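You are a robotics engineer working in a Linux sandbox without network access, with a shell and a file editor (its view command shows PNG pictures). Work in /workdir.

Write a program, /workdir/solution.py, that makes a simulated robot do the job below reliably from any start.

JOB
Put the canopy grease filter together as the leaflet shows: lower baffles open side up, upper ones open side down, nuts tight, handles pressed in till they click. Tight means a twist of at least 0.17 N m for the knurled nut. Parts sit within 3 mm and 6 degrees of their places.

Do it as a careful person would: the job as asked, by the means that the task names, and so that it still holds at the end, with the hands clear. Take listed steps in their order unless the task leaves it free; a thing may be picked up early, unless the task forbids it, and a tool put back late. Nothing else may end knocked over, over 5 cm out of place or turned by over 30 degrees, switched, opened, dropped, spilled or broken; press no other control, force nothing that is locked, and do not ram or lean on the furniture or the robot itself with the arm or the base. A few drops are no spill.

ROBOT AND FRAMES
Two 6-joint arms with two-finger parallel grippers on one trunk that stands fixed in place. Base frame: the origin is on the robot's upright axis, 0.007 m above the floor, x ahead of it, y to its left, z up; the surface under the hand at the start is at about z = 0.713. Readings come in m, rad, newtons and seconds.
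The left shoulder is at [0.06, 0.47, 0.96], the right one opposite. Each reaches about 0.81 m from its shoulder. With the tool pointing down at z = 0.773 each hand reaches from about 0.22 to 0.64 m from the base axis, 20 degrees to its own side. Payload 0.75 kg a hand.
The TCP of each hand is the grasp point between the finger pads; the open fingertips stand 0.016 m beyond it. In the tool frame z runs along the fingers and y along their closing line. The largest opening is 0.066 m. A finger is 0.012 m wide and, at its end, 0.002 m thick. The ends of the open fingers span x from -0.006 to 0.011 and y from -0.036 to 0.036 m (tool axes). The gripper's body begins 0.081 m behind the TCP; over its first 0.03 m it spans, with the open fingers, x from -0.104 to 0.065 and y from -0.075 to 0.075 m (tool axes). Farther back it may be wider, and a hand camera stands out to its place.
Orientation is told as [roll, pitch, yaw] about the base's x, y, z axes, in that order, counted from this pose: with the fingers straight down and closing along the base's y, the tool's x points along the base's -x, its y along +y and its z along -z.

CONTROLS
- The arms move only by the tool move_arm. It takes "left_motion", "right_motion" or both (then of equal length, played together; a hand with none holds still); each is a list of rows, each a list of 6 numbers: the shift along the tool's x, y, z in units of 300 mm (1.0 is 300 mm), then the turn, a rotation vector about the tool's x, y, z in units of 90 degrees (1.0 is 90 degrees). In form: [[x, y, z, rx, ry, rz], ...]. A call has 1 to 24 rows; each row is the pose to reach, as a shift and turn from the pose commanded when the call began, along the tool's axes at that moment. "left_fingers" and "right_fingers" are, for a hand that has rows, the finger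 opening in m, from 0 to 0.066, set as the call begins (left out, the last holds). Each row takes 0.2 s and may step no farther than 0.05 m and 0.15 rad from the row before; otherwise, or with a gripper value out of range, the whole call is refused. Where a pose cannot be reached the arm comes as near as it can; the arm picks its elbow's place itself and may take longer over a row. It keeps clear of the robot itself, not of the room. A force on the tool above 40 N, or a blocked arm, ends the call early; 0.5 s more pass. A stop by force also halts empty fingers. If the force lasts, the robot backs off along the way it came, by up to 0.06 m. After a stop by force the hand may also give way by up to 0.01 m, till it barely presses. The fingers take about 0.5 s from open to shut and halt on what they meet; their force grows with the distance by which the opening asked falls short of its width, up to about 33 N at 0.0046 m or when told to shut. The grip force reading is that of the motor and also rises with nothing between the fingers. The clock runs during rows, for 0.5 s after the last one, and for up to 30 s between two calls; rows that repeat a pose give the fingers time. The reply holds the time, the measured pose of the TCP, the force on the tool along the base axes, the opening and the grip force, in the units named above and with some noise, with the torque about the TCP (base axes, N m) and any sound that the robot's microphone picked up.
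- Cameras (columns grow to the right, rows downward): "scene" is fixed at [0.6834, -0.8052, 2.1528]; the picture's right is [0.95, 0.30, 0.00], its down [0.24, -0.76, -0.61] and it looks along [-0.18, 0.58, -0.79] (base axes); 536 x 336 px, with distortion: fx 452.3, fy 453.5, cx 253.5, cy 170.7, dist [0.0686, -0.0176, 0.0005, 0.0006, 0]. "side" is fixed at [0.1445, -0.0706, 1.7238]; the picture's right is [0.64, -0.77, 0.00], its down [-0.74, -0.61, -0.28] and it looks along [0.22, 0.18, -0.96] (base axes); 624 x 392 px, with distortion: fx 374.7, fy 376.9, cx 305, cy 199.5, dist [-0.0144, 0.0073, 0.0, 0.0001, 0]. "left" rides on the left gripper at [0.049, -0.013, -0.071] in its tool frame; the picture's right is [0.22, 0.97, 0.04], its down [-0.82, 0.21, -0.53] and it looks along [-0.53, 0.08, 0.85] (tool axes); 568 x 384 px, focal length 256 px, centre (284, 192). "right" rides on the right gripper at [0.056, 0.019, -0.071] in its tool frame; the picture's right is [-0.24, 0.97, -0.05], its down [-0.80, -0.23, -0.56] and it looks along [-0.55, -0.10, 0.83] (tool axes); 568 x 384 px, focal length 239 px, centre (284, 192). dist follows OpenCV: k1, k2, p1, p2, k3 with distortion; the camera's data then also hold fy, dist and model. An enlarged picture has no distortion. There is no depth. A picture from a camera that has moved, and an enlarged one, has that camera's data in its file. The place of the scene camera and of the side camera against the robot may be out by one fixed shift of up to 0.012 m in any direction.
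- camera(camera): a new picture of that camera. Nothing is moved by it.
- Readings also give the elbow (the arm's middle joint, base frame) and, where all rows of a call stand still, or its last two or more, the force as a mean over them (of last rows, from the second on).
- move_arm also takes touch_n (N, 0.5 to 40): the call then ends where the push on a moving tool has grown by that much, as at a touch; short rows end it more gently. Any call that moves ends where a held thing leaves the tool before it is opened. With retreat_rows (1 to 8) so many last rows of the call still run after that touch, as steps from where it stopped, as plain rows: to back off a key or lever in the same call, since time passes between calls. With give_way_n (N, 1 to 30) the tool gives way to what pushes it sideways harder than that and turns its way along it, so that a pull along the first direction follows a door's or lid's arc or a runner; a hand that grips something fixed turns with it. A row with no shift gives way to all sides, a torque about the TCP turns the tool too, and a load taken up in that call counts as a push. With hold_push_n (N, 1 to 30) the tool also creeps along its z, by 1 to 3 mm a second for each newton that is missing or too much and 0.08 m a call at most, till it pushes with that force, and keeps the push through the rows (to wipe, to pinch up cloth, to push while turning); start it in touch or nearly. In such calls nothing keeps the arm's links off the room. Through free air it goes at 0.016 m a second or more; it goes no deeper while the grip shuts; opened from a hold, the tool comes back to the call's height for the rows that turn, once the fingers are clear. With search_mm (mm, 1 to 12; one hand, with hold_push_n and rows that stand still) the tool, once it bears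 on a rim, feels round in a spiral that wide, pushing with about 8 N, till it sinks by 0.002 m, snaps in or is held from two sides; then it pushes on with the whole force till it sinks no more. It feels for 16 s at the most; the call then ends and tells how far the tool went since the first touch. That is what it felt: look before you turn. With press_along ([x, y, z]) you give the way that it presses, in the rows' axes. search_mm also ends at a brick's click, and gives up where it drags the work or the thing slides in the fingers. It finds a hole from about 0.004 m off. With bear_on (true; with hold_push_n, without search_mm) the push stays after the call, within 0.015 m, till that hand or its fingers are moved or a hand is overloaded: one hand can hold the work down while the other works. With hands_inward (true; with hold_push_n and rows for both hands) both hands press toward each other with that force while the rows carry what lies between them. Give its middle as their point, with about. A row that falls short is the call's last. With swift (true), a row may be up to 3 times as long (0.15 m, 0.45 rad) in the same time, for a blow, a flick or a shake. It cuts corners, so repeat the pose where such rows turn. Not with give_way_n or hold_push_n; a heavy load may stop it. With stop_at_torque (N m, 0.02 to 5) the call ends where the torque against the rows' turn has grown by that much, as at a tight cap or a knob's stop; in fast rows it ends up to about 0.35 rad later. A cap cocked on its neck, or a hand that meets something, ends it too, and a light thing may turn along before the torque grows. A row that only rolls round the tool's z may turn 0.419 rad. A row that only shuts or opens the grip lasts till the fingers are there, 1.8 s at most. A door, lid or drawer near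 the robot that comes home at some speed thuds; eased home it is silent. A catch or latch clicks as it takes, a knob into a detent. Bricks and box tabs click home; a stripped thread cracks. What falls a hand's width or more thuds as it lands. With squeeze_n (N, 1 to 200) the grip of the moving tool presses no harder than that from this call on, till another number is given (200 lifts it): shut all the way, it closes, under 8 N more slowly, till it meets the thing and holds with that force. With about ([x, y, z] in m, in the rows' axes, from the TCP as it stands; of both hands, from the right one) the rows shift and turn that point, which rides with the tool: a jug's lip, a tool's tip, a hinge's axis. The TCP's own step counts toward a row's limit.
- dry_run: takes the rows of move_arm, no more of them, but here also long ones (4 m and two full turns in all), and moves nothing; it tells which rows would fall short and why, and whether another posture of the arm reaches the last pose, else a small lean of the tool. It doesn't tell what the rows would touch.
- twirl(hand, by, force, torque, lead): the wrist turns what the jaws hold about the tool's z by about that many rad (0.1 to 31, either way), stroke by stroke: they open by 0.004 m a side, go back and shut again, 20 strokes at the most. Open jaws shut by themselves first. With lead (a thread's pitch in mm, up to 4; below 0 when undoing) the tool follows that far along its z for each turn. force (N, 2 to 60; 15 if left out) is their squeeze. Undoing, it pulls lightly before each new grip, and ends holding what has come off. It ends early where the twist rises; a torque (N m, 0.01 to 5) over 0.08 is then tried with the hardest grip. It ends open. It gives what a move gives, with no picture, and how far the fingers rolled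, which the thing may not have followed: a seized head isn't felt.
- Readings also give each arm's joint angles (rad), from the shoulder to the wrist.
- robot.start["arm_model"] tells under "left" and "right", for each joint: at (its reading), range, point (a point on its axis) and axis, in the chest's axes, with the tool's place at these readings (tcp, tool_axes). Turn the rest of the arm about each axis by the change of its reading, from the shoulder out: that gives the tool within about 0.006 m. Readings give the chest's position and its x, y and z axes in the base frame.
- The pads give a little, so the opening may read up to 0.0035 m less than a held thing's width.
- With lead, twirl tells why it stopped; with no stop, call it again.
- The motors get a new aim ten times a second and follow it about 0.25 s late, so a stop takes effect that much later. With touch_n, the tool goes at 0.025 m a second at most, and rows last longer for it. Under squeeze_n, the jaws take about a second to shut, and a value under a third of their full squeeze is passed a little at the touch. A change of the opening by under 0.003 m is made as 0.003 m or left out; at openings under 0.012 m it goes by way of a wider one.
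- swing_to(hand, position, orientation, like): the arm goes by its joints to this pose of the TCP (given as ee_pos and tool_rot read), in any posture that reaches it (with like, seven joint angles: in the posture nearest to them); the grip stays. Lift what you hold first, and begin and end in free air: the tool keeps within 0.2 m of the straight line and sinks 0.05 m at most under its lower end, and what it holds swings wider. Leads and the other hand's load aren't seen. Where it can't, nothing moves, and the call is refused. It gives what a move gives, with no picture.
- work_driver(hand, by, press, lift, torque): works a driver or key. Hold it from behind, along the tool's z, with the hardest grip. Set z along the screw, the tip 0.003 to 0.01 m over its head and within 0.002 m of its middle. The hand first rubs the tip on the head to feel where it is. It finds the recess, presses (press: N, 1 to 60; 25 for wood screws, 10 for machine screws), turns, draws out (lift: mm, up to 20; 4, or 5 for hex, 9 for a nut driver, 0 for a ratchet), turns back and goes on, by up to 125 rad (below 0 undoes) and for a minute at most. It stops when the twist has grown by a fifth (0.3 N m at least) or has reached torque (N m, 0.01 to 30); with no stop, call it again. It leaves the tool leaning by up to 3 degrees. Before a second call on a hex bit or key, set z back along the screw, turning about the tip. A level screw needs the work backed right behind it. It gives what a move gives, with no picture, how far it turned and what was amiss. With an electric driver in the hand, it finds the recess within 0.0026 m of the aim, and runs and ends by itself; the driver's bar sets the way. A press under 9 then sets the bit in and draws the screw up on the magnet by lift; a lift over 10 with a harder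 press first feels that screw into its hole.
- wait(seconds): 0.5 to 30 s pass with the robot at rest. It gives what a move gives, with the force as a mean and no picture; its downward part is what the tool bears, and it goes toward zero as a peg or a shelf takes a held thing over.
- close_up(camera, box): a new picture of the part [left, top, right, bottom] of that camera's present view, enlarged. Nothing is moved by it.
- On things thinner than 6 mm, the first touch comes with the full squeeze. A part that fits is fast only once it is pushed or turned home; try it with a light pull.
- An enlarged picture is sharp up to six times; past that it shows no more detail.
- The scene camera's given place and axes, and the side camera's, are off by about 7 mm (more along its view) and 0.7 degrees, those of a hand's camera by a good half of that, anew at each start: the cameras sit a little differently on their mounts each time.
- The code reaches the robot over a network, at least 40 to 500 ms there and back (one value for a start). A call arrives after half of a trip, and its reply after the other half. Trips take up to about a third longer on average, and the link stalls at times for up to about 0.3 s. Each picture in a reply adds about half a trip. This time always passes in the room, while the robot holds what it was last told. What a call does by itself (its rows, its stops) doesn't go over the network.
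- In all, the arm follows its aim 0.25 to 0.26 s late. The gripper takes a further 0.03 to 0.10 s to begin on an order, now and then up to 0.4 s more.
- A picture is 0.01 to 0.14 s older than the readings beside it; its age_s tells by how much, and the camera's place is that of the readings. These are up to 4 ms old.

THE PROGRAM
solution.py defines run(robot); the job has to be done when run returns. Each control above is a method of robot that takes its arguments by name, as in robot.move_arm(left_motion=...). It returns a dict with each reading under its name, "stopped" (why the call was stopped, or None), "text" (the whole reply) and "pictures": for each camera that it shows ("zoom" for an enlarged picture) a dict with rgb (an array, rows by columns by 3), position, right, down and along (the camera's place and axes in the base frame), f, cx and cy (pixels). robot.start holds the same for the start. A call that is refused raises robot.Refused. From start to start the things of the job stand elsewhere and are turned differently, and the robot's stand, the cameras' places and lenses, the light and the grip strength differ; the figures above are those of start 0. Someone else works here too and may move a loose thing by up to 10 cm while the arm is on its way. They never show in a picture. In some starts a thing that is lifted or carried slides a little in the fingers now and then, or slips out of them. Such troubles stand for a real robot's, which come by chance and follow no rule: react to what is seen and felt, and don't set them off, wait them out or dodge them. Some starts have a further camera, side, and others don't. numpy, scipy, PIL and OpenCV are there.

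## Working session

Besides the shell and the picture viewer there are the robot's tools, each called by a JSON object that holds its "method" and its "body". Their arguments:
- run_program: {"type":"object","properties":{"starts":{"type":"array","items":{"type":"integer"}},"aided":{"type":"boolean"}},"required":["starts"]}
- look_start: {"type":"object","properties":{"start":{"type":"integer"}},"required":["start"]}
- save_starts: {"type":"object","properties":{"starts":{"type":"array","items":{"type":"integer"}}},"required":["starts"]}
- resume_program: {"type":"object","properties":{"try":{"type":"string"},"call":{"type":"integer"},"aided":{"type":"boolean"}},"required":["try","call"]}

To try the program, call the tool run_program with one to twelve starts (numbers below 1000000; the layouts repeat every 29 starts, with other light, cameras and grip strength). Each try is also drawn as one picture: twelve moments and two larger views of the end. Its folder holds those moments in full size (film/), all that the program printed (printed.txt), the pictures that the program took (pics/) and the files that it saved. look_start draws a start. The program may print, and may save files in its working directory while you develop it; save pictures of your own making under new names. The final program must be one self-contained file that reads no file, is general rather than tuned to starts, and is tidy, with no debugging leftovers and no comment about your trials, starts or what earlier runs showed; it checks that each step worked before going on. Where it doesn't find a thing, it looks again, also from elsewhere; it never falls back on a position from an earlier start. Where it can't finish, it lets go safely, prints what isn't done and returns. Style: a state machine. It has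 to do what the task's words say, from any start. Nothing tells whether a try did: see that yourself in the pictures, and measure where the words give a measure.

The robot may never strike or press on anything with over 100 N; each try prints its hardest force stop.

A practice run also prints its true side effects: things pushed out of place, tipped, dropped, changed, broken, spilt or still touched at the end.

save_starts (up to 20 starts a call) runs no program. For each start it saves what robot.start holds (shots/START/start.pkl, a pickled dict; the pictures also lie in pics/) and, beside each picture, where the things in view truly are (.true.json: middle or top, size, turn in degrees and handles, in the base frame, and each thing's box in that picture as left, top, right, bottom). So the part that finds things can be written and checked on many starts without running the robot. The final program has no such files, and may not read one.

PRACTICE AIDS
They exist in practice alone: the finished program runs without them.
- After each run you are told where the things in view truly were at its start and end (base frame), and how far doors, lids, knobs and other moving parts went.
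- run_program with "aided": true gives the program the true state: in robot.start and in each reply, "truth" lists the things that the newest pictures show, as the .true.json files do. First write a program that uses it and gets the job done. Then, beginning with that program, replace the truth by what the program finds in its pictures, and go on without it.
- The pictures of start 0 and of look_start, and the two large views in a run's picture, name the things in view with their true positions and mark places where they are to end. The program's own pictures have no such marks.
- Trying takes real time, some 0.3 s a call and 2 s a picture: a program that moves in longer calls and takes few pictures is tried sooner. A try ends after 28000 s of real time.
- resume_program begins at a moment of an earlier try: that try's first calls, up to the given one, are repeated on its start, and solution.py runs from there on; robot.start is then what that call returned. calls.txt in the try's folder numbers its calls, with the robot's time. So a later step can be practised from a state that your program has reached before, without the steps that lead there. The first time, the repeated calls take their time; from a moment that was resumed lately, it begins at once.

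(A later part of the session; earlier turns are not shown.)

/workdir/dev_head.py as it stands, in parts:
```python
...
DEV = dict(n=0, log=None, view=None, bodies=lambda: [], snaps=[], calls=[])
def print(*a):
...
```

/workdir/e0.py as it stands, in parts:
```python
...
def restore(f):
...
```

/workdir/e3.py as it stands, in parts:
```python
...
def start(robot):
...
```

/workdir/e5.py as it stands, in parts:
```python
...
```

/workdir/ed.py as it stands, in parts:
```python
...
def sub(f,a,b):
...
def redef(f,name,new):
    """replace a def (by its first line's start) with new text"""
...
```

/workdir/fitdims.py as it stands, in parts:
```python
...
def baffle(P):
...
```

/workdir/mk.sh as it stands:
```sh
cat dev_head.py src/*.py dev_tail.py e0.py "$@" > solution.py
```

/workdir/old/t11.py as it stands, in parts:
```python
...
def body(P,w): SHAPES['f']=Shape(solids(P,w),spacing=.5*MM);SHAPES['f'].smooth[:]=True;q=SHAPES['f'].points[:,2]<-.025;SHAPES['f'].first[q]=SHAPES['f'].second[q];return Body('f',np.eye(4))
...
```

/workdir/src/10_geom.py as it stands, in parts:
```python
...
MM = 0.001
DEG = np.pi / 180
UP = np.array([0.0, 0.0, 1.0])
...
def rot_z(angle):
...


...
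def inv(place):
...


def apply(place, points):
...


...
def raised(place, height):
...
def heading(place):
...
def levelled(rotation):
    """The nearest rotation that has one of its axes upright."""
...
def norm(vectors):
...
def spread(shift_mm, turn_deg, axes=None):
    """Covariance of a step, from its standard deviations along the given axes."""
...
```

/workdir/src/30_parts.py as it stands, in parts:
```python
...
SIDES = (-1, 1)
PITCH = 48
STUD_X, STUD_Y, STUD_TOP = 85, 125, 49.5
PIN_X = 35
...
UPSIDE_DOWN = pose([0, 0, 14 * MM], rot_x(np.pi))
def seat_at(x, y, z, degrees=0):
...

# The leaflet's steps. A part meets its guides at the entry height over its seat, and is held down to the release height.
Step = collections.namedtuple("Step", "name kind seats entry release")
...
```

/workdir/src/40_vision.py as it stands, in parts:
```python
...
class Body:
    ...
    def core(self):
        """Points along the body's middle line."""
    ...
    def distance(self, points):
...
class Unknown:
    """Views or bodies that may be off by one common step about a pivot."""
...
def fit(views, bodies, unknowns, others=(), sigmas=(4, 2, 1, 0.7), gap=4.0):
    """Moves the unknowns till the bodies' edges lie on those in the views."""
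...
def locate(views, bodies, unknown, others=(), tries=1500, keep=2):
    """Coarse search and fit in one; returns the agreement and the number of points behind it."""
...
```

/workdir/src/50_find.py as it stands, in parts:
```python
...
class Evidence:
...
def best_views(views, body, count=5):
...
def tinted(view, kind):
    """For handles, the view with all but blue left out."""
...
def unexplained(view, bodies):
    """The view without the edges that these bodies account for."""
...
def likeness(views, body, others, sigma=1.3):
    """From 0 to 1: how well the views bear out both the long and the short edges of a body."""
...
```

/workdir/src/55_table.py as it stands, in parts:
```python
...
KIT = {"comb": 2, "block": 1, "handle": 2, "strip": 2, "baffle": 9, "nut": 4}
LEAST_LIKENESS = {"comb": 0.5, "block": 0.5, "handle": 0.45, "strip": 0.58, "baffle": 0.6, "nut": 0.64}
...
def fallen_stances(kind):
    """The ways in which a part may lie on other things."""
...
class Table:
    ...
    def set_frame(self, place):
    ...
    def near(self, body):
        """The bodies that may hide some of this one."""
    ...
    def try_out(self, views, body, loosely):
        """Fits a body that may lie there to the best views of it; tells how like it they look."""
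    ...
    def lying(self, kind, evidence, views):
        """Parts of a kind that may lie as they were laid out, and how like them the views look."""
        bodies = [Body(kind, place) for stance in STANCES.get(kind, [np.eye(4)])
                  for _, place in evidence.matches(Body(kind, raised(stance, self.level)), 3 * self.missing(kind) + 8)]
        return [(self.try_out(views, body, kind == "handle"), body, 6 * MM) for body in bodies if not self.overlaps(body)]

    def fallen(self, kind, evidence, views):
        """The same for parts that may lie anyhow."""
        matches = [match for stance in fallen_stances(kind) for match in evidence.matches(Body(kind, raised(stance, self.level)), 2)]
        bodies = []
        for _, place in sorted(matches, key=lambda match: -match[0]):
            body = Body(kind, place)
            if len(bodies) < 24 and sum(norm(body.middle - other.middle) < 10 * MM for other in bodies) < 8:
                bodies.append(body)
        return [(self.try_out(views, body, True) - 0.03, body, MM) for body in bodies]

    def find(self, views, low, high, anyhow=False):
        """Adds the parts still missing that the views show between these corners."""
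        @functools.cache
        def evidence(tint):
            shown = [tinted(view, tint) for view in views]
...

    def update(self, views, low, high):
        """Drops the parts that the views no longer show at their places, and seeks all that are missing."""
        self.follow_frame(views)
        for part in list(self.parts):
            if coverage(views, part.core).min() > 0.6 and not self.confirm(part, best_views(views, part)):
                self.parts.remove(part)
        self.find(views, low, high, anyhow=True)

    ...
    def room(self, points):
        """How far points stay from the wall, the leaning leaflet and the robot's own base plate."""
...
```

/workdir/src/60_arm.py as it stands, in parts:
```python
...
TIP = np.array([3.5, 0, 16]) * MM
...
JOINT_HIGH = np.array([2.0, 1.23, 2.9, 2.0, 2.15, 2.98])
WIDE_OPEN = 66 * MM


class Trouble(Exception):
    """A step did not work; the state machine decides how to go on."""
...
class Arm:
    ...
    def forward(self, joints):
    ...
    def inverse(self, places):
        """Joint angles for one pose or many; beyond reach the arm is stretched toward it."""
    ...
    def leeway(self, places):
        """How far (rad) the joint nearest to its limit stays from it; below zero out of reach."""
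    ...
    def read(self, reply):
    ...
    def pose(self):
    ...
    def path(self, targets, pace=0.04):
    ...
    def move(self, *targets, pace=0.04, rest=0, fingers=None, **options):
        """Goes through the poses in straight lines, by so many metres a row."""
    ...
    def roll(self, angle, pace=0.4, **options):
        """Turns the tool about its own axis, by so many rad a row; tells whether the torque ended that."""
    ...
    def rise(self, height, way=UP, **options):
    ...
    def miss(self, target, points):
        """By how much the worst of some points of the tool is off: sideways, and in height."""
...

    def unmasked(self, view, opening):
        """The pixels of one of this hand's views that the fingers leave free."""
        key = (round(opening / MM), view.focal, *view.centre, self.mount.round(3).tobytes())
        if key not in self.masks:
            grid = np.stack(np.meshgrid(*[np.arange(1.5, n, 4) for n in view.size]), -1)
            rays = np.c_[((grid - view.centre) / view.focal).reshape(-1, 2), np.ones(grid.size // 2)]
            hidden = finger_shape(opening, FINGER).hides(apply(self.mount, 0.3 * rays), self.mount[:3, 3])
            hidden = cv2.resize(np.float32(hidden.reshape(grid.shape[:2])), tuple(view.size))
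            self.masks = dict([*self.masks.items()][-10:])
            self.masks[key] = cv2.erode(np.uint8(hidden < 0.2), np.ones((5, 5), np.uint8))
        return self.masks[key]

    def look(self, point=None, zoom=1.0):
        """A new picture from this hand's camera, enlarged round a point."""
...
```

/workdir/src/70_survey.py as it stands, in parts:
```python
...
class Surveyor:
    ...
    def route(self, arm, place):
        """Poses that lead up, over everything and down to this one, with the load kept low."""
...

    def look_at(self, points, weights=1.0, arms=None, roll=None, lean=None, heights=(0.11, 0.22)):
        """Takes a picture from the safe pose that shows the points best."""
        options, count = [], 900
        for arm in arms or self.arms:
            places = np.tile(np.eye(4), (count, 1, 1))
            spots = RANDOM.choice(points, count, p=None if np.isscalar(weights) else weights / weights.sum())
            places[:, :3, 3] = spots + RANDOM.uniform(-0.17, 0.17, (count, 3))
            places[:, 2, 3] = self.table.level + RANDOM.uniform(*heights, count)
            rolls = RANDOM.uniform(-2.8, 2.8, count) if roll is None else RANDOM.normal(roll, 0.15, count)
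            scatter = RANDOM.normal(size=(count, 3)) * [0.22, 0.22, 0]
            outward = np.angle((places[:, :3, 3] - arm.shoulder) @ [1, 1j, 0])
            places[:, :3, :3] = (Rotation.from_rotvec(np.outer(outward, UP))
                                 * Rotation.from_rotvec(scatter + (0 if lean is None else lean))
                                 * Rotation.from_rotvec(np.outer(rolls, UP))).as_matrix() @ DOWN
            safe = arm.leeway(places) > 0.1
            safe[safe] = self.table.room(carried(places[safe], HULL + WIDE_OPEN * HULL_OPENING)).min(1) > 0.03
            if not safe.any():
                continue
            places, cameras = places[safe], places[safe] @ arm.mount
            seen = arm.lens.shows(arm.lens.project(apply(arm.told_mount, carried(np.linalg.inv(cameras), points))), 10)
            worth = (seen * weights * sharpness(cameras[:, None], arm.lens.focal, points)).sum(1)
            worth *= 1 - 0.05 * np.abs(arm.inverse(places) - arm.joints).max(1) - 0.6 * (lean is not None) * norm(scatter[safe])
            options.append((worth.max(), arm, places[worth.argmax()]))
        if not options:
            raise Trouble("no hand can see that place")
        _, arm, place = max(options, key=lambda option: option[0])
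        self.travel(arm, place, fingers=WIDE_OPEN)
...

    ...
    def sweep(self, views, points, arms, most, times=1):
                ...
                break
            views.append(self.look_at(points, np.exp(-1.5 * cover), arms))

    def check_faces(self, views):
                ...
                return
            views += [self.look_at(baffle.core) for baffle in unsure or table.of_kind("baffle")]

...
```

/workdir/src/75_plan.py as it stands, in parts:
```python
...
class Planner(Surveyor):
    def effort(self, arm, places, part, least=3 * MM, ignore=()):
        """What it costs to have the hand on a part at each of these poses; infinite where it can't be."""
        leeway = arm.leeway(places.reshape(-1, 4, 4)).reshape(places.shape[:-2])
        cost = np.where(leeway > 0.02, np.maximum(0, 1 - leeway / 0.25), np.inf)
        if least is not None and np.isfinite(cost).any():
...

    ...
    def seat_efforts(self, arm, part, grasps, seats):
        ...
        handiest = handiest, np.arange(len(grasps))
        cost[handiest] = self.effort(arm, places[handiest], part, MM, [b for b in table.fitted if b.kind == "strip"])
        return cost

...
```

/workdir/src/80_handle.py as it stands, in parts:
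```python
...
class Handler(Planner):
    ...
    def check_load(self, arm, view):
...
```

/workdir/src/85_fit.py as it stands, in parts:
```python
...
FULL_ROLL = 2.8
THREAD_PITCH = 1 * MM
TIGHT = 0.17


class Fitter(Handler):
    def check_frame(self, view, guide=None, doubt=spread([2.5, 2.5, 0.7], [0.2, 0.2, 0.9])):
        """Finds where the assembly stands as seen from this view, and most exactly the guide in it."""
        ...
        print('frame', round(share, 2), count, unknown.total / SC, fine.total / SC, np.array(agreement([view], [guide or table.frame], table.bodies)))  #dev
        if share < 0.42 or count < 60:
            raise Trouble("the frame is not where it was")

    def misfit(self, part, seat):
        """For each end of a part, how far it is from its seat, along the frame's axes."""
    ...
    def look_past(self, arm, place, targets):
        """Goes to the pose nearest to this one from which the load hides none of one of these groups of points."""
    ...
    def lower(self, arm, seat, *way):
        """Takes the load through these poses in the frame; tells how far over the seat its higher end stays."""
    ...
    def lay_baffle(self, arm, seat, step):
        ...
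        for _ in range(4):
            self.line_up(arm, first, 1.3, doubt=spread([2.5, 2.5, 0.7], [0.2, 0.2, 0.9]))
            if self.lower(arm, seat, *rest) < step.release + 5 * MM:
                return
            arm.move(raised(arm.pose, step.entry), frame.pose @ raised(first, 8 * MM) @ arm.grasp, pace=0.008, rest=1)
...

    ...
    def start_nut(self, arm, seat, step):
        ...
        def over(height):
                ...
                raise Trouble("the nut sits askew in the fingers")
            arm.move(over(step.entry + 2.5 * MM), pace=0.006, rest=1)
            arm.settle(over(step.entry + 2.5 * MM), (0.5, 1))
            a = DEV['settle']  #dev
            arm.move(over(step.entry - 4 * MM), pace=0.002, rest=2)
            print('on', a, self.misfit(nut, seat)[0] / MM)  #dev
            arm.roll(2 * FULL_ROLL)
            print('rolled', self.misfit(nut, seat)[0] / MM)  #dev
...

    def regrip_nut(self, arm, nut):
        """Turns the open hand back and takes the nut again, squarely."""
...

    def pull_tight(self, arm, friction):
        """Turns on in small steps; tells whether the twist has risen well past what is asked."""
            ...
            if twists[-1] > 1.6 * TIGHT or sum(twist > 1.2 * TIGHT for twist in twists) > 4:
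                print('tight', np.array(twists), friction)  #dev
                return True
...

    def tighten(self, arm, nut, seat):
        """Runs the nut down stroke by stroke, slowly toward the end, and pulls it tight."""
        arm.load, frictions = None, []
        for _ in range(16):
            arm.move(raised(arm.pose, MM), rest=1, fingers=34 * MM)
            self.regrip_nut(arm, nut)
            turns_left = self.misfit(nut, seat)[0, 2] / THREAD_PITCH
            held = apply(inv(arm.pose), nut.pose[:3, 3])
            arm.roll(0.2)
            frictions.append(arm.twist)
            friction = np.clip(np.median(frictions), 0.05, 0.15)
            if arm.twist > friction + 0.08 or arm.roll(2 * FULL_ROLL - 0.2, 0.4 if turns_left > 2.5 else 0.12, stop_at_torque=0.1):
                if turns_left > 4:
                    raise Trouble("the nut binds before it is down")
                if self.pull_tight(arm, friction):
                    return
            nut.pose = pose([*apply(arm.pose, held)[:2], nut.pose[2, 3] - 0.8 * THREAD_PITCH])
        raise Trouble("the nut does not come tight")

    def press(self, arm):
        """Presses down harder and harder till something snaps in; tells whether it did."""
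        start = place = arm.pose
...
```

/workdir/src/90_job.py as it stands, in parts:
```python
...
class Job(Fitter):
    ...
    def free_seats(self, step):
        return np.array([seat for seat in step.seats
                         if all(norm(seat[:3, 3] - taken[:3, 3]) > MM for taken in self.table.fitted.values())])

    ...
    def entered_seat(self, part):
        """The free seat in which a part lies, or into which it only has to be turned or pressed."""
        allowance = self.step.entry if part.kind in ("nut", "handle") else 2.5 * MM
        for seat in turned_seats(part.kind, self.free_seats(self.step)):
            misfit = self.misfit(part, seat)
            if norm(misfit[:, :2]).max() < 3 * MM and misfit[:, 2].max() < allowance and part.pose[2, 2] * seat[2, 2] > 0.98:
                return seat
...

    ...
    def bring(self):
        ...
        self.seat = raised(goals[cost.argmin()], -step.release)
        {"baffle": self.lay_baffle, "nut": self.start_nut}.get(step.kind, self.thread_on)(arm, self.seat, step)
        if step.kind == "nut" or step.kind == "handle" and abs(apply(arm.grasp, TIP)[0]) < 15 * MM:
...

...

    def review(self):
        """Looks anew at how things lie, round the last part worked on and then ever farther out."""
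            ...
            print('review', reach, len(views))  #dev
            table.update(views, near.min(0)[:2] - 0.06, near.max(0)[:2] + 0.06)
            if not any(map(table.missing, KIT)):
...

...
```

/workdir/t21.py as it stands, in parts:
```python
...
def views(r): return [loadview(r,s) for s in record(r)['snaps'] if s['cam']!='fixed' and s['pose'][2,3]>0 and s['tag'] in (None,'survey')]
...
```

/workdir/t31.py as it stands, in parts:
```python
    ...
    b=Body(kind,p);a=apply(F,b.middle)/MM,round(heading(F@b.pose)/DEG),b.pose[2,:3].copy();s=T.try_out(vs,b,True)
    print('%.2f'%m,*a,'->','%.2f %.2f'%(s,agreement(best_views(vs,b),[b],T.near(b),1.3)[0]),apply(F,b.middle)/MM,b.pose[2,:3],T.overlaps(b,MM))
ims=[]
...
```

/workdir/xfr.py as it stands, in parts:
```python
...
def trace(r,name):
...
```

```bash
cd /workdir && cat > t34.py <<'EOF'
from xfr import *
F=[]
for s in (0,1,2,3,5,10,13):
    for name in ('left','right'):
        a,T=trace('024_start%d'%s,name)
        F+=[np.r_[t['F'],norm((t['M'][:3,3]-a.shoulder)[:2])] for t in T]
F=np.array(F)
for lo,hi in ((0,.3),(.3,.4),(.4,.5),(.5,.56),(.56,.62),(.62,1)):
    m=(F[:,3]>lo)&(F[:,3]<=hi)
    print(lo,m.sum(),np.quantile(F[m,2],[.01,.1,.5,.9,.99]),np.quantile(norm(F[m,:2]),[.5,.9,.99]))
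EOF
python t34.py
```

```text
0 392 [-6.01 -5.2  -1.7   1.89  4.31] [5.71 7.53 8.39]
0.3 514 [-6.5  -5.    1.05  3.47  5.09] [ 4.63  8.12 10.08]
0.4 753 [-6.3  -5.    0.7   3.4  24.95] [ 7.12 11.41 19.22]
0.5 710 [-5.6  -4.6   0.9   3.2  21.26] [ 8.73 13.84 18.79]
0.56 326 [-6.15 -4.1   0.15  3.05  6.55] [11.88 17.23 19.48]
0.62 92 [-5.84 -3.19 -0.3   3.27  9.  ] [14.82 18.2  20.61]
```

```bash
cd /workdir && cp -r src old/src_024 && cat > /tmp/p1.py <<'EOF'
import sys; sys.path.insert(0,'.')
from ed import *
s=open(F(30)).read()
i=s.index("# The leaflet's steps.")
s=s[:i]+'''# The leaflet's steps. Over its seat, a part meets its guides at the entry height, is held down to the
# release height, and counts as being in when it is seen below the last height.
Step = collections.namedtuple("Step", "name kind seats entry release allowance")
STEPS = [Step(name, kind, seats, *np.multiply(heights, MM)) for name, kind, seats, heights in (
    ("lower baffles", "baffle", [seat_at(0, k * PITCH, 3) for k in range(-2, 3)], (25, 1, 7)),
    ("combs", "comb", [seat_at(a * STUD_X, 0, 17, 90) for a in SIDES], (34, 5, 5)),
    ("upper baffles", "baffle", [seat_at(0, (k + 0.5) * PITCH, 21) @ UPSIDE_DOWN for k in range(-2, 2)], (14, 0, 4.5)),
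    ("clamp strips", "strip", [seat_at(a * STUD_X, 0, 35, 90) for a in SIDES], (16, 1, 3.5)),
    ("nuts", "nut", [seat_at(a * STUD_X, b * STUD_Y, 44) for a in SIDES for b in SIDES], (7.5, 7, 7.5)),
    ("handles", "handle", [seat_at(a * STUD_X, 0, 43, 90) for a in SIDES], (7, 3, 7)))]
'''
s=s.replace("85, 125, 49.5","85, 125, 50.5")
open(F(30),'w').write(s)

redef(60,'settle','''
    def settle(self, target, within, points=(TIP,), tries=6):
        """Corrects till the points are within so many mm of their places, sideways and in height."""
        for attempt in range(tries):
            DEV['settle'] = (attempt, self.miss(target, points) / MM)  #dev
            if (self.miss(target, points) < np.multiply(within, MM) * (1 + 0.1 * attempt)).all() or self.push > BEARING:
                return
            self.sought = self.sought + max(0.85 / (1 + 0.6 * attempt), 0.35) * (self.readings - self.sought)
            self.move(target, rest=1)

    def dipped(self, places, depth):
        """The poses so much lower by a turn of the shoulder alone, which bears down without skidding."""
        joints = self.inverse(places)
        joints[..., 1] += depth / norm((places[..., :3, 3] - self.shoulder)[..., :2])
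        return self.forward(joints)
''')
sub(60,"WIDE_OPEN = 66 * MM\n","WIDE_OPEN = 66 * MM\nBEARING = 9\n")
sub(90,"if all(norm(seat[:3, 3] - taken[:3, 3]) > MM for","if all(norm(seat[:3, 3] - taken[:3, 3]) > 3 * MM for")
sub(90,'''        allowance = self.step.entry if part.kind in ("nut", "handle") else 2.5 * MM\n''','')
sub(90,"< allowance and","< self.step.allowance and")
EOF
python /tmp/p1.py; grep -h "lower\|   in\|== fetch" runs/024_start7/log.txt | sed -n 16,70p | cut -c1-150
```

```text
197 lower (1, array([0.9 , 0.23])) [-1.51 -0.38  1.53 -1.52 -1.82  0.64] 3.8
198    in [-1.44 -0.14  1.25 -1.45 -1.48  1.01]
201 == fetch combs 4.25 right [ 0.51 -0.13] [0. 0. 8.] [ 0.47 -0.   -0.88]
221 lower (4, array([0.76, 0.03])) [ 0.84  0.47 28.48  0.23  0.47 28.43] 2.2
222    in [ 0.85  0.27 28.27  0.58  0.26 29.65]
223 lower (4, array([0.76, 0.03])) [ 1.55  3.93 15.32  1.38  3.91 18.89] 8.1
224    in [ 0.51  4.5   8.65  2.35  3.95 25.81]
239 lower (7, array([1.81, 2.39])) [-0.26  0.81 29.82 -1.01  0.8  31.01] 2.5
240    in [ 0.59  1.55 24.67 -1.4   1.28 36.63]
242 lower (7, array([1.81, 2.39])) [ -4.7  -15.22  44.01  -5.61 -15.59  29.79] -0.4
243    in [ -4.61 -14.7   37.43  -4.93 -14.7   37.  ]
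258 lower (7, array([ 1.07, 10.69])) [ 3.   11.73 63.96  2.12 11.3  79.19] -0.7
259    in [ 2.95 11.66 64.14  2.4  11.23 79.32]
261 lower (7, array([ 1.07, 10.69])) [ 2.81 10.89 62.28  2.17 10.48 77.25] -1.5
262    in [ 2.63 10.9  62.41  2.11 10.5  77.18]
271 lower (1, array([0.55, 0.91])) [ 0.33  2.2  34.11 -2.01  2.18 36.42] 9.4
272    in [ 0.43  1.95 35.39 -1.99  1.94 35.27]
273 lower (1, array([0.55, 0.91])) [ 0.09  3.74 33.38 -1.26  3.71 37.28] 7.7
274    in [ 0.36  3.37 35.42  0.06  3.37 35.49]
289 lower (7, array([1.95, 1.  ])) [-1.6  -0.47 26.15 -1.99 -0.47 26.09] 2.5
290    in [-1.58 -0.66 27.09 -1.84 -0.67 24.76]
291 lower (7, array([1.95, 1.  ])) [-0.83 -0.32  5.24 -1.67 -0.33  3.42] 4.2
292    in [-0.95 -0.66  5.54 -1.12 -0.67  3.22]
295 == fetch combs 7.46 right [ 0.56 -0.11] [0. 0. 8.] [ 0.34 -0.   -0.94]
309 == fetch combs 2.43 left [ 0.29 -0.07] [ 0.  0. 12.] [-0.17  0.   -0.98]
328 lower (5, array([0.51, 0.86])) [ 0.74 -0.57 30.73  0.41 -0.57 30.32] 2.4
329    in [ 1.3  -0.23 30.49  0.8  -0.23 29.93]
330 lower (5, array([0.51, 0.86])) [ 3.56 -2.78 27.09  2.98 -2.82 22.72] 21.2
331    in [ 3.05 -2.29 25.98  3.9  -2.29 23.82]
341 lower (3, array([0.76, 1.33])) [ 0.49 -0.84 34.36  0.43 -0.84 33.69] 8.7
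342    in [ 0.96 -1.03 35.14  1.08 -1.04 33.36]
343 lower (3, array([0.76, 1.33])) [ 0.67  0.04 28.41  0.55  0.04 29.42] 0.1
344    in [ 0.81  0.   28.66  0.46  0.   29.26]
345 lower (3, array([0.76, 1.33])) [-0.28 -1.19  8.67 -0.05 -1.19  8.06] 3.7
346    in [ 0.37 -0.27  1.65  0.18 -0.6  15.21]
361 lower (7, array([1.3 , 0.61])) [ 2.12 -0.47 35.86  2.13 -0.48 33.62] 6.7
362    in [ 2.6  -0.48 36.04  2.48 -0.49 33.76]
363 lower (7, array([1.3 , 0.61])) [ 2.49 -0.68 36.1   3.02 -0.69 33.54] 1.5
364    in [ 2.62 -0.6  36.07  3.56 -0.61 33.99]
372 lower (1, array([0.57, 0.36])) [ 0.05  0.34 28.68 -0.82  0.34 29.15] 1.4
373    in [ 0.07  0.28 28.87 -0.74  0.28 28.89]
374 lower (1, array([0.57, 0.36])) [ 0.96 -0.18  7.25 -0.59 -0.18  7.89] 2.1
375    in [ 1.21 -0.33  7.51 -0.45 -0.34  8.01]
378 == fetch upper baffles 0.68 left [0.33 0.34] [ 0.  0. 10.] [0. 0. 1.]
389 lower (0, array([0.26, 0.64])) [-0.6  -0.73  1.08 -0.6  -1.01  1.08] 3.4
390    in [-0.23 -0.46  1.2  -0.23 -0.73  0.94]
393 == fetch upper baffles 0.68 left [0.4  0.45] [ 0.  0. 10.] [0. 0. 1.]
407 lower (2, array([1.32, 0.55])) [-0.29 -1.39  2.29 -0.29 -1.1   2.62] 1.0
408    in [-0.2  -0.9   1.96 -0.2  -0.77  2.55]
411 == fetch upper baffles 0.89 left [0.3  0.43] [ 0.  0. 10.] [0. 0. 1.]
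426 lower (1, array([0.83, 0.8 ])) [-0.54 -0.87  1.46 -0.54 -0.31  1.62] 3.9
427    in [-1.08 -0.43  1.79 -1.08  0.12  1.33]
430 == fetch upper baffles 3.11 left [0.39 0.54] [0.   0.   9.57] [-0.17 -0.14  0.98]
445 lower (3, array([0.36, 0.02])) [ 1.28  0.39  2.68  1.27 -0.77  4.56] 2.2
446    in [-0.48 -0.6   0.97 -0.48 -0.4   0.34]
```

```bash
cd /workdir && cat > /tmp/p2.py <<'EOF'
import sys; sys.path.insert(0,'.')
from ed import *
sub(30,"(7, 3, 7)","(6.5, 2.5, 5)")
sub(60,'''            self.sought = self.sought + max(0.85 / (1 + 0.6 * attempt), 0.35) * (self.readings - self.sought)
''','''            self.catch_up(max(0.85 / (1 + 0.6 * attempt), 0.35))
''')
sub(60,'''    def settle(self, target, within,''','''    def catch_up(self, gain):
        """Lets the next move make up for this share of what the joints are off by."""
        self.sought = self.sought + gain * (self.readings - self.sought)

    def settle(self, target, within,''')
sub(60,'''    def unmasked(self, view, opening):''','''    def touch_down(self, place, depth):
        """Comes down exactly onto this pose, and bears on it as if to go so much deeper."""
        shoulder = np.arange(6) == 1
        for gain, shoulder_gain in ((0.8, 0), (0.5, 0), (0.35, 1)):
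            self.move(self.dipped(place, -5.5 * MM), pace=0.006, rest=1)
            DEV['settle'] = (self.readings - self.sought) * 1000  #dev
            self.catch_up(np.where(shoulder, shoulder_gain, gain))
        self.move(self.dipped(place, depth), pace=0.003, rest=1)

    def unmasked(self, view, opening):''')
redef(85,'line_up','''
    def line_up(self, arm, guide=None, **options):
        """Finds the load and the assembly in one picture."""
        DEV['tag'] = 'over'  #dev
        view = arm.look()
        self.check_load(arm, view)
        self.check_frame(view, guide, **options)
''')
redef(85,'lower','''
    def height_over(self, arm, seat):
        """Looks how far over the seat the higher end of the load is."""
        print('lower', DEV['settle'], self.misfit(arm.load, seat).ravel() / MM, arm.push)  #dev
        DEV['tag'] = 'in'  #dev
        self.check_load(arm, arm.look())
        print('   in', self.misfit(arm.load, seat).ravel() / MM)  #dev
        return self.misfit(arm.load, seat)[:, 2].max()
''')
sub(85,'''            self.line_up(arm, first, 1.3, doubt=spread([2.5, 2.5, 0.7], [0.2, 0.2, 0.9]))
            if self.lower(arm, seat, *rest) < step.release + 5 * MM:
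''','''            self.line_up(arm)
            arm.move(frame.pose @ first @ arm.grasp, pace=0.006, rest=1)
            arm.settle(frame.pose @ first @ arm.grasp, (1.5, 1.5), apply(inv(arm.pose), part.core[[0, -1]]))
            arm.move(*frame.pose @ rest @ arm.grasp, pace=0.003, rest=1)
            if self.height_over(arm, seat) < step.release + 5 * MM:
''')
redef(85,'thread_on','''
    def find_holes(self, arm, seat, step):
        """Bears down lightly and, if need be, stirs; tells whether both ends have gone in."""
        touch = self.table.frame.pose @ raised(seat, step.entry - MM) @ arm.grasp
        arm.touch_down(touch, 5 * MM)
        for radius in (1.5 * MM, 2.5 * MM):
            if self.height_over(arm, seat) < step.entry - 2.5 * MM:
                return True
            if np.ptp(self.misfit(arm.load, seat)[:, 2]) > 10 * MM:
                return False
            arm.move(*arm.dipped(pose(radius * SPIRAL) @ touch, 5 * MM), rest=1)
        return self.height_over(arm, seat) < step.entry - 2.5 * MM

    def sink(self, arm, seat, step):
        """Takes the load down its guides in stages, as far as it goes freely."""
        for height in np.arange(step.release, step.entry - 8 * MM, 7 * MM)[::-1]:
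            arm.move(self.table.frame.pose @ raised(seat, height) @ arm.grasp, pace=0.004, rest=1)
            print('sink', self.misfit(arm.load, seat).ravel() / MM, arm.push)  #dev
            if self.misfit(arm.load, seat)[:, 2].mean() > height + 5 * MM or arm.push > BEARING:
                return arm.move(arm.pose)
            arm.catch_up(0.4)

    def thread_on(self, arm, seat, step):
        """Lowers a comb or strip over its two studs, or a handle's pins into their holes."""
        table, part = self.table, arm.load
        guide, span, level = table.frame, STUD_Y, step.entry
        if part.kind == "handle":
            strips = [body for body in table.fitted if body.kind == "strip"]
            guide, span, level = min(strips, key=lambda body: norm((table.fitted[body] - seat)[:3, 3])), PIN_X, 0
        marks = np.array([[(end * span + x, y, level / MM) for x in (-12, 12) for y in (-12, 0, 12)] for end in SIDES]) * MM
        for _ in range(4):
            table.set_frame(table.frame.pose)
            above = table.frame.pose @ raised(seat, step.entry + 16 * MM) @ arm.grasp
            self.check_frame(self.look_past(arm, above, apply(table.frame.pose @ seat, marks)), guide)
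            arm.move(*self.route(arm, table.frame.pose @ raised(seat, step.entry + 12 * MM) @ arm.grasp), rest=1)
            self.line_up(arm, guide, doubt=spread([0.6, 0.6, 0.4], [0.1, 0.1, 0.25]))
            if self.find_holes(arm, seat, step):
                return self.sink(arm, seat, step)
            arm.rise(step.entry + 10 * MM - self.misfit(part, seat)[:, 2].min())
            if arm.leeway(table.frame.pose @ raised(seat, step.release) @ arm.grasp) < 0:
                break
        raise Trouble(f"the {part.kind} does not go in")
''')
sub(85,"TIGHT = 0.17\n","TIGHT = 0.17\nSPIRAL = np.array([min(0.3 + k / 16, 1, (22 - k) / 4) * rot_z(0.85 * k)[:, 0] for k in range(23)])\n")
sub(85,'''            arm.move(over(step.entry + 2.5 * MM), pace=0.006, rest=1)
            arm.settle(over(step.entry + 2.5 * MM), (0.5, 1))
            a = DEV['settle']  #dev
            arm.move(over(step.entry - 4 * MM), pace=0.002, rest=2)
            print('on', a, self.misfit(nut, seat)[0] / MM)  #dev
''','''            arm.touch_down(over(step.entry), 4.5 * MM)
            print('on', DEV['settle'], self.misfit(nut, seat)[0] / MM, arm.push)  #dev
''')
sub(85,"if share < 0.42 or count < 60:","if share < 0.36 or count < 60:")
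redef(85,'regrip_nut','''
    def regrip_nut(self, arm, nut, seat, aside=0.0):
        """Opens the hand, turns it back and takes the nut again, so far aside of the tool's axis."""
        frame = self.table.frame
        arm.move(raised(arm.pose, MM), rest=1, fingers=34 * MM)
        arm.roll(-FULL_ROLL - arm.joints[5])
        DEV['tag'] = 'nut'  #dev
        view = arm.look(nut.middle, 1.5)
        self.check_frame(view, doubt=spread([1.5, 1.5, 0.4], [0.1, 0.1, 0.7]))
        nut.pose = pose([*apply(frame.pose, seat[:3, 3])[:2], nut.pose[2, 3]])
        unknown = Unknown(nut, spread([1, 1, 0.8], 0.1))
        share, _ = locate([view], [nut], unknown, tries=500)
        print('nut', round(share, 2), unknown.total[:3] / MM, self.misfit(nut, seat)[0] / MM)  #dev
        if share < 0.4:
            raise Trouble("the nut is not on its stud")
        place = pose(nut.pose[:3, 3] + (TIP[2] + 3 * MM) * UP, levelled(arm.pose[:3, :3])) @ pose([-aside, 0, 0])
        arm.settle(place, (1, 1.2), tries=3)
        arm.move(rest=1, fingers=0)
        if abs(arm.opening - 22 * MM) > 2.5 * MM:
            raise Trouble("the nut is not between the fingers")
''')
redef(85,'tighten','''
    def tighten(self, arm, nut, seat):
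        """Runs the nut down stroke by stroke, slowly toward the end, and pulls it tight in the middle of the pads."""
        arm.load, frictions = None, []
        for _ in range(16):
            self.regrip_nut(arm, nut, seat)
            turns_left = self.misfit(nut, seat)[0, 2] / THREAD_PITCH
            arm.roll(0.2)
            frictions.append(arm.twist)
            friction = np.clip(np.median(frictions), 0.05, 0.15)
            if arm.twist > friction + 0.1 or arm.roll(2 * FULL_ROLL - 0.2, 0.4 if turns_left > 2.5 else 0.12, stop_at_torque=0.1):
                if turns_left > 4:
                    raise Trouble("the nut binds before it is down")
                self.regrip_nut(arm, nut, seat, 0.8 * TIP[0])
                if self.pull_tight(arm, friction):
                    loosen_test(self, arm, nut, seat, friction)  #dev
                    return
            else:
                nut.pose = raised(nut.pose, -0.8 * THREAD_PITCH)
        raise Trouble("the nut does not come tight")
''')
sub(85,"print('tight', np.array(twists), friction)","print('tight', np.array(twists), friction, arm.opening)")
sub(75,"def effort(self, arm, places, part, least=3 * MM, ignore=()):","def effort(self, arm, places, part, least=3 * MM, ignore=(), play=0.02):")
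sub(75,"cost = np.where(leeway > 0.02, np.maximum","cost = np.where(leeway > play, np.maximum")
sub(75,'''MM, [b for b in table.fitted if b.kind == "strip"])''','''MM, [b for b in table.fitted if b.kind == "strip"],
                                     0.02 if part.kind == "baffle" else 0.05)''')
EOF
python /tmp/p2.py
cat >> e0.py <<'EOF'
def begin(robot):
    if robot.start['t'] > 1:
        best = None
        for f in open('/workdir/resume.txt').read().split():
            J, s = restore(f)
            d = sum(norm(a.forward(a.readings)[:3, 3] - robot.start[a.name + '_ee_pos']) for a in J.arms)
            if best is None or d < best[0]: best = d, f
        print('resume', best)
        return restore(best[1])
    J = DEV['J'] = Job(robot); return J, J.prepare
def loosen_test(J, arm, nut, seat, friction):
    if not DEV.get('loosen'): return
    DEV['loosen'] -= 1
    J.regrip_nut(arm, nut, seat, 0.8 * TIP[0])
    for sign, count in ((1, 3), (-1, 14)):
        T = []; q = arm.joints[5]
        for k in range(count):
            arm.roll(sign * 0.02); T.append((arm.twist, arm.joints[5] - q))
        print('test', sign, np.array(T).T)
    J.pull_tight(arm, friction)
EOF
cat > e6.py <<'EOF'
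DEV['loosen'] = 1
EOF
ls runs/024_start7/ck runs/015_start10/ck runs/022_start10/ck | tr '\n' ' '; ls runs/024_start1/ck runs/024_start10/ck | tr '\n' ' '; grep -c . runs/024_start*/log.txt; tail -qn2 runs/024_start*/printed.txt
```

```text
runs/015_start10/ck: 115.pkl 138.pkl 157.pkl 177.pkl 191.pkl 213.pkl 230.pkl 252.pkl 268.pkl 282.pkl 350.pkl 381.pkl 398.pkl 414.pkl 437.pkl 484.pkl 524.pkl 552.pkl 63.pkl 83.pkl 99.pkl  runs/022_start10/ck: 632.pkl 648.pkl 726.pkl 743.pkl 831.pkl  runs/024_start7/ck: 1025.pkl 1035.pkl 106.pkl 1088.pkl 1100.pkl 1141.pkl 1159.pkl 127.pkl 137.pkl 149.pkl 167.pkl 182.pkl 201.pkl 295.pkl 309.pkl 378.pkl 393.pkl 411.pkl 430.pkl 449.pkl 460.pkl 470.pkl 489.pkl 500.pkl 519.pkl 529.pkl 555.pkl 613.pkl 67.pkl 700.pkl 802.pkl 820.pkl 83.pkl 900.pkl 965.pkl 979.pkl runs/024_start1/ck: 113.pkl 128.pkl 149.pkl 164.pkl 187.pkl 203.pkl 223.pkl 241.pkl 269.pkl 283.pkl 307.pkl 326.pkl 346.pkl 364.pkl 387.pkl 476.pkl 524.pkl 541.pkl 559.pkl 576.pkl 592.pkl 61.pkl 611.pkl 626.pkl 643.pkl 65.pkl 656.pkl 669.pkl 687.pkl 700.pkl 714.pkl 728.pkl 747.pkl 762.pkl 77.pkl 778.pkl 795.pkl 813.pkl 829.pkl 845.pkl 862.pkl 880.pkl 897.pkl 912.pkl 927.pkl 943.pkl 957.pkl 96.pkl 972.pkl  runs/024_start10/ck: 114.pkl 120.pkl 133.pkl 153.pkl 169.pkl 190.pkl 204.pkl 228.pkl 249.pkl 261.pkl 274.pkl 288.pkl 292.pkl 317.pkl 327.pkl 339.pkl 353.pkl 369.pkl 373.pkl 385.pkl 398.pkl 411.pkl 423.pkl 435.pkl 447.pkl 460.pkl 472.pkl 486.pkl 499.pkl 514.pkl 527.pkl 541.pkl 554.pkl 570.pkl 583.pkl 597.pkl 61.pkl 611.pkl 625.pkl 638.pkl 82.pkl 99.pkl runs/024_start0/log.txt:214
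runs/024_start1/log.txt:373
runs/024_start10/log.txt:267
runs/024_start13/log.txt:216
runs/024_start2/log.txt:129
runs/024_start3/log.txt:150
runs/024_start5/log.txt:115
runs/024_start7/log.txt:510
FITTED 3
calls 571 real 1271 cpu 222
FITTED 10
calls 973 real 1874 cpu 399
FITTED 4
calls 639 real 1071 cpu 162
FITTED 4
calls 728 real 2056 cpu 689
FITTED 4
calls 395 real 1030 cpu 285
FITTED 0
calls 399 real 838 cpu 144
FITTED 0
calls 385 real 896 cpu 156
FITTED 15
calls 1202 real 3133 cpu 326
```

```bash
cd /workdir && cat xrev.py xck.py xv.py; cat sv.py | head -40
```

```text
from xck import *
from t14 import ortho
def cases(pat):
    out=[]
    for d in sorted(glob.glob('runs/'+pat)):
        r=d.split('/')[1]
        sn=record(r)['snaps']
        for n in sorted(int(f.split('/')[-1][:-4]) for f in glob.glob(d+'/ck/*.pkl')):
            if restore(f'{d}/ck/{n}.pkl')[1].__name__=='review': out.append((r,n))
    return out
def case(r,n,stage=0):
    J,s=restore(f'runs/{r}/ck/{n}.pkl')
    L=[l.split() for l in open(f'runs/{r}/log.txt')];L=[l for l in L if len(l)>3 and l[1]=='review' and int(l[0])>n]
    end=int(L[stage][0])
    vs=[loadview(r,s) for s in record(r)['snaps'] if n<s['n']<=end]
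    T=J.table;part=J.part or T.frame
    if part in T.parts: T.parts.remove(part)
    reach=float(L[stage][2])+.06
    return J,vs,np.maximum(part.skin.min(0)[:2]-reach,WORK_LOW),np.minimum(part.skin.max(0)[:2]+reach,WORK_HIGH)
def plan(J,vs,new,text,c=None,half=.19,res=.001):
    T=J.table;c=(J.part or T.frame).middle if c is None else c
    z=np.mean([b.middle[2] for b in new]) if new else T.level+.015
    im,px=ortho(vs,z,c[:2]-half,c[:2]+half,res)
    for b in T.bodies:
        if b in new or b not in T.fitted:
            for p in px(b.corners): cv2.circle(im,tuple(p.tolist()),2 if b in new else 1,(255,0,0) if b in new else (0,255,0),-1)
    cv2.putText(im,text,(3,15),0,0.5,(255,0,255),1);return im[:int(2*half/res),:int(2*half/res)]
if __name__=='__main__':
    C=[]
    for a in sys.argv[1:]: C+=[(a.split(':')[0].replace('/','_start'),int(a.split(':')[1]))] if ':' in a else cases(a.replace('/','_start'))
    ims=[]
    for r,n in C:
        print('#',r,n);J,vs,lo,hi=case(r,n);old=list(J.table.parts);t=time.time();J.table.update(vs,lo,hi);print('%.0f s'%(time.time()-t))
        ims.append(plan(J,vs,[b for b in J.table.parts if b not in old],f'{r} {n}'))
    tile(ims,'tmp/a.png',4,1)
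from xv import *
class Proxy: pass
exec(open('e0.py').read().split('def begin')[0])
def brief(J):
    T=J.table
    print('level',T.level,'frame',T.frame.pose[:3,3],heading(T.frame.pose)/DEG)
    for b in T.parts: print(b.kind,b.middle/MM,round(heading(b.pose)/DEG),b.upright,'reach',[round(norm((b.middle-a.shoulder)[:2]),3) for a in J.arms])
    for a in SIDES:
        for b in SIDES:
            p=apply(T.frame.pose,np.array([a*85,b*125,49])*MM);print('stud',p/MM,[round(norm((p-x.shoulder)[:2]),3) for x in J.arms])
if __name__=='__main__':
    J,s=restore(sys.argv[1]);brief(J)
import glob,sys
for f in ['dev_head.py']+sorted(glob.glob('src/*.py')): exec(compile(open(f).read(),f,'exec'))
import json
from showlog import tile
def rundir(r): return sorted(glob.glob(f'runs/{r}*' if '_' not in str(r) else f'runs/{r}'))[-1]
import functools
@functools.lru_cache(4)
def record(r):
    R=pickle.load(open(rundir(r)+'/rec.pkl','rb'));fs=sorted(glob.glob(rundir(r)+'/pics/*_zoom.png'),key=lambda f:int(f.split('/')[-1].split('_')[0]))
    ns=[c[0] for c in R['calls'] if c[1]=='close_up'];R['files']=dict(zip(ns,fs if not R.get('resumed') else fs[-len(ns):]));return R
def loadview(r,s):
    f=record(r)['files'][s['n']][:-4];p=json.load(open(f+'.json'));p['rgb']=cv2.imread(f+'.png')[...,::-1];v=View(p,s['pose']);v.n=s['n'];v.cam=s['cam']
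    v.free=cv2.resize(np.unpackbits(s['free'],1)[:,:v.size[0]//4],tuple(v.size),interpolation=cv2.INTER_NEAREST);return v
def draw(view,bodies,text='',s=1,labels=None):
    im=cv2.resize(view.rgb,None,fx=s,fy=s,interpolation=cv2.INTER_CUBIC)
    fr=cv2.resize(view.free,None,fx=s,fy=s,interpolation=cv2.INTER_NEAREST)
    im[(fr==0)]=np.minimum(im[fr==0].astype(int)+[0,0,40],255)
    for k,b in enumerate(bodies):
        o=Outline(view,b,bodies,3.0)
        for p,g in zip(o.pixels,o.support()):
            x,y=((p+.5)*s).astype(int);im[y:y+1,x:x+1]=(0,255,0) if g>.5 else (255,0,0)
        if labels and len(o): cv2.putText(im,labels[k],tuple((o.pixels.mean(0)*s).astype(int).tolist()),0,0.4,(0,0,255),1)
    cv2.putText(im,text,(3,15),0,0.5,(255,0,255),1);return im
from xv import *
# sv.py cols scale run:n,n,.. run:a-b[:tag] ... [x]
ims=[]
for a in sys.argv[3:]:
  if a=='x': continue
  r,ns,*tag=a.split(':');r=r.replace('/','_start')
  for s in record(r)['snaps']:
    if any((int(n.split('-')[0])<=s['n']<=int(n.split('-')[-1])) for n in ns.split(',')) and (not tag or s['tag'] in tag[0].split(',')): ims.append(draw(loadview(r,s),[Body(*b) for b in s['bodies']] if 'x' not in sys.argv else [],f"{r[4:]} {s['n']} {s['tag']}"))
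tile(ims[:24],'tmp/a.png',int(sys.argv[1]),float(sys.argv[2]))
```

```bash
cd /workdir && cat > /tmp/p3.py <<'EOF'
import sys; sys.path.insert(0,'.')
from ed import *
redef(55,'overlaps','''
    def overlaps(self, body, others, least=6 * MM):
        return any(min(other.distance(body.core).min(), 1 if other is self.frame else body.distance(other.core).min())
                   < (MM if "handle" in (body.kind, other.kind) else least) for other in others)
''')
sub(55,'''body, 6 * MM) for body in bodies if not self.overlaps(body)]''','''body, 6 * MM) for body in bodies if not self.overlaps(body, self.bodies)]''')
redef(55,'fallen','''
    def fallen(self, kind, evidence, views):
        """The same for parts that may lie anyhow."""
        matches = [match for stance in fallen_stances(kind) for match in evidence.matches(Body(kind, raised(stance, self.level)), 2)]
        bodies = []
        for merit, place in sorted(matches, key=lambda match: -match[0]):
            body = Body(kind, place)
            body.merit = merit  #dev
            if (merit > 0.2 and len(bodies) < 24 and self.room(body.middle) > 0
                    and sum(norm(body.middle - other.middle) < 10 * MM for other in bodies) < 8):
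                bodies.append(body)
        found = [(self.try_out(views, body, True) - 0.03, body, MM) for body in bodies]
        return [item for item in found if not self.overlaps(item[1], self.assembly, MM)]
''')
redef(55,'find','''
    def find(self, views, low, high, anyhow=False, guesses=()):
        """Adds the parts still missing that the views show between these corners, or as guessed."""
        @functools.cache
        def evidence(tint):
            shown = [tinted(view, tint) for view in views]
            return Evidence([unexplained(view, self.bodies) for view in shown] if anyhow and not tint else shown, low, high, self.level)

        for kind in filter(self.missing, KIT):
            edges = evidence(kind if kind == "handle" else None)
            found = [(self.try_out(views, body, True), body, MM) for body in map(copy.copy, guesses) if body.kind == kind]
            if found: print('guesses', np.array([f[0] for f in found]))  #dev
            found += self.lying(kind, edges, views) + (self.fallen(kind, edges, views) if anyhow else [])
            out, missing = [], self.missing(kind)  #dev
            for share, body, least in sorted(found, key=lambda item: -item[0]):
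                if not self.overlaps(body, self.parts, least): out.append('%.2f' % share + ('/%.2f' % body.merit if hasattr(body, 'merit') else ''))  #dev
                if share > LEAST_LIKENESS[kind] and self.missing(kind) and not self.overlaps(body, self.parts, least):
                    self.parts.append(body)
                    if anyhow: print('found', kind, (body.middle - self.level * UP) / MM, round(heading(body.pose) / DEG), body.pose[2, :3])  #dev
            print(kind, *out[:missing], '|', *out[missing:missing + 1])  #dev
''')
sub(55,"def update(self, views, low, high):","def update(self, views, low, high, guesses):")
sub(55,"self.find(views, low, high, anyhow=True)","self.find(views, low, high, True, guesses)")
sub(90,"near.max(0)[:2] + 0.06)","near.max(0)[:2] + 0.06, self.guesses())")
sub(90,'''    def review(self):''','''    def guesses(self):
        """Where a part may be without having fallen: in a free seat, or on its way into one."""
        step = self.step or STEPS[0]
        heights = np.arange(0, step.entry, 6 * MM) if step.kind != "baffle" else [0]
        return [Body(step.kind, self.table.frame.pose @ raised(seat, height)) for seat in self.free_seats(step) for height in heights]

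    def review(self):''')
sub(70,"heights=(0.11, 0.22)):","heights=(0.11, 0.22), earlier=()):")
sub(70,'"""Takes a picture from the safe pose that shows the points best."""','"""Takes a picture from the safe pose that shows the points best, and otherwise than the earlier views."""')
sub(70,'''            options.append((worth.max(), arm,''','''            for view in earlier:
                worth *= 1 - 0.4 * np.exp(-(norm(cameras[:, :3, 3] - view.pose[:3, 3]) / 0.1) ** 2)
            options.append((worth.max(), arm,''')
sub(70,"np.exp(-1.5 * cover), arms))","np.exp(-1.5 * cover), arms, earlier=views))")
sub(70,"self.look_at(baffle.core) for","self.look_at(baffle.core, earlier=views) for")
sub('xrev.py',"J.table.update(vs,lo,hi)","J.table.update(vs,lo,hi,J.guesses())")
sub('e0.py',"    DEV['J'] = J\n    for a","    DEV['J'] = J\n    J.step = next((s for s in STEPS if len(J.free_seats(s))), None)\n    for a")
EOF
python /tmp/p3.py; sh mk.sh e5.py e6.py; printf '/workdir/runs/024_start7/ck/613.pkl\n/workdir/runs/022_start10/ck/831.pkl\n/workdir/runs/024_start7/ck/201.pkl\n' > resume.txt; python xrev.py 024/7:820 024/3:83 024/5 | cut -c1-150
```

```text
# 024_start7 820
follow 0.69 [ 1.16 -0.94 -0.56 -0.05 -0.    0.47]
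guesses [0.34 0.33 0.34 0.3 ]
nut 0.45/0.50 | 0.38/0.50
10 s
# 024_start3 83
follow 0.77 [-0.01 -0.13  0.01  0.18  0.19 -0.14]
guesses [0.49 0.77 0.36 0.3  0.28]
found baffle [363.73 144.68  12.01] -2 [-0.04 -0.08  1.  ]
baffle 0.77 | 0.54/0.40
16 s
# 024_start5 100
follow 0.79 [ 0.62 -0.16 -0.83  0.06  0.23 -0.37]
guesses [0.44 0.72 0.36 0.36 0.58]
found baffle [473.73 167.5    9.06] 1 [-0.01 -0.11  0.99]
baffle 0.72 | 0.58
9 s
# 024_start5 207
follow 0.82 [-1.56 -2.05 -0.53  0.09  0.06 -1.13]
confirm nut 0.83 [ 0.43  0.32  0.05 -0.   -0.   -0.02]
guesses [0.38 0.75 0.27 0.32 0.49]
found baffle [445.79  13.75   6.06] 169 [-0.  0.  1.]
baffle 0.81 | 0.75
23 s
# 024_start5 239
follow 0.77 [-0.38  0.19  0.63 -0.01 -0.12 -0.07]
guesses [0.35 0.72 0.12 0.21 0.  ]
found baffle [445.78  13.41   7.05] -11 [ 0. -0.  1.]
baffle 0.82 | 0.72
15 s
# 024_start5 325
confirm nut 0.83 [-0.87  0.03 -0.06  0.01 -0.01 -0.01]
guesses [0.32 0.76 0.34 0.33 0.2 ]
found baffle [424.26   7.73   5.88] -5 [ 0. -0.  1.]
baffle 0.80 | 0.76
40 s
```

```bash
cd /workdir && cat > /tmp/p4.py <<'EOF'
import sys; sys.path.insert(0,'.')
from ed import *
redef(55,'try_out','''
    def try_out(self, views, body, shift, twist):
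        """Fits a body that may lie there, within so many mm and degrees; tells how like it the best views look."""
        best, doubt = best_views(views, body), spread(shift, twist, body.pose[:3, :3])
        if not best:
            return 0
        fit([tinted(view, body.kind) for view in best], [body], [Unknown(body, doubt, body.middle)], self.near(body),
            (3, 2, 1.2) if np.max(shift) > 1 else (2, 1.2), 6.0)
        return likeness(best, body, self.near(body))
''')
sub(55,'''        return [(self.try_out(views, body, kind == "handle"), body''','''        play = (3, [10, 5, 5]) if kind == "handle" else ([3, 3, 0.6], [0.2, 0.2, 2])
        return [(self.try_out(views, body, *play), body''')
sub(55,"self.try_out(views, body, True) - 0.03","self.try_out(views, body, 3, [10, 5, 5]) - 0.03")
sub(55,"self.try_out(views, body, True), body","self.try_out(views, body, [0.3, 0.3, 1], [0.5, 0.7, 0.15]), body")
EOF
python /tmp/p4.py; sh mk.sh e5.py e6.py; python xrev.py 024/7:900 024/3:83 024/5:100 024/2 | cut -c1-150
```

```text
# 024_start7 900
follow 0.69 [ 1.22 -6.18 -1.76 -0.22 -0.08  1.49]
guesses [0.36 0.33 0.34 0.27]
nut 0.41/0.50 | 0.41/0.50
8 s
# 024_start3 83
follow 0.77 [-0.01 -0.13  0.01  0.18  0.19 -0.14]
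guesses [0.41 0.74 0.38 0.32 0.38]
found baffle [362.65 145.2    9.79] -2 [-0.   -0.01  1.  ]
baffle 0.74 | 0.54/0.40
16 s
# 024_start5 100
follow 0.79 [ 0.62 -0.16 -0.83  0.06  0.23 -0.37]
guesses [0.45 0.72 0.33 0.32 0.17]
found baffle [472.44 167.51   9.39] 1 [ 0.01 -0.02  1.  ]
baffle 0.72 | 0.45
9 s
# 024_start2 236
follow 0.74 [ 0.58  0.05 -0.04 -0.26 -0.39 -0.24]
guesses [0.78]
found baffle [432.22 103.22  11.02] -1 [ 0.01 -0.    1.  ]
baffle 0.78 |
10 s
# 024_start2 250
follow 0.72 [-0.23  0.29 -0.23  0.25  0.17 -0.  ]
confirm nut 0.93 [ 1.45  0.58  0.01 -0.    0.   -0.02]
guesses [0.74]
found baffle [432.19 102.69   8.44] -1 [-0.   -0.01  1.  ]
baffle 0.74 | 0.62
19 s
# 024_start2 260
follow 0.73 [-0.49 -1.01 -0.49  0.1   0.04  0.04]
guesses [0.49]
found baffle [776.16 105.19   6.97] 5 [-0. -0. -1.]
baffle 0.63 | 0.59/0.41
18 s
# 024_start2 361
guesses [0.62]
found baffle [431.67 102.7    7.4 ] -1 [ 0.   -0.01  1.  ]
baffle 0.62 | 0.52
36 s
```

{"method": "resume_program", "body": {"try": "024_start7", "call": 613}}

```text
start 7: the program ran to its end; ended at 1939 s after 604 calls; force stops 1, the hardest at 40 N; side effects: gf nut4 is still touched; picture: runs/025_start7/film.png
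truly, at the start (base frame, m): 
truly, at the end (base frame, m): filter frame middle [0.355, 0.17, 0.753], turned -93.0 degrees; baffle middle [0.353, 0.122, 0.738], turned -93.0 degrees; baffle middle [0.358, 0.217, 0.738], turned 87.0 degrees; baffle middle [0.355, 0.169, 0.738], turned -93.0 degrees; baffle middle [0.35, 0.074, 0.738], turned 87.0 degrees; baffle middle [0.36, 0.266, 0.738], turned -93.0 degrees; baffle middle [0.359, 0.241, 0.757], turned 87.0 degrees; baffle middle [0.354, 0.145, 0.757], turned 87.0 degrees; baffle middle [0.351, 0.097, 0.757], turned 87.0 degrees; baffle middle [0.356, 0.193, 0.757], turned 87.0 degrees; spacer comb middle [0.27, 0.174, 0.755], turned -93.0 degrees; clamp bar middle [0.27, 0.174, 0.768], turned -93.0 degrees; spacer comb middle [0.44, 0.165, 0.755], turned -93.0 degrees; clamp bar middle [0.44, 0.165, 0.768], turned -93.0 degrees; filter handle middle [0.62, 0.43, 0.733], turned -93.0 degrees; filter handle middle [0.571, 0.15, 0.75], turned 60.0 degrees
412 nut does not take the thread; 452 nut sits askew in the fingers; 502 nut sits askew in the fingers; 542 nut sits askew in the fingers; 604 left arm stopped in row 5 (left hand): t
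FITTED 16
calls 604 real 1782 cpu 70
```

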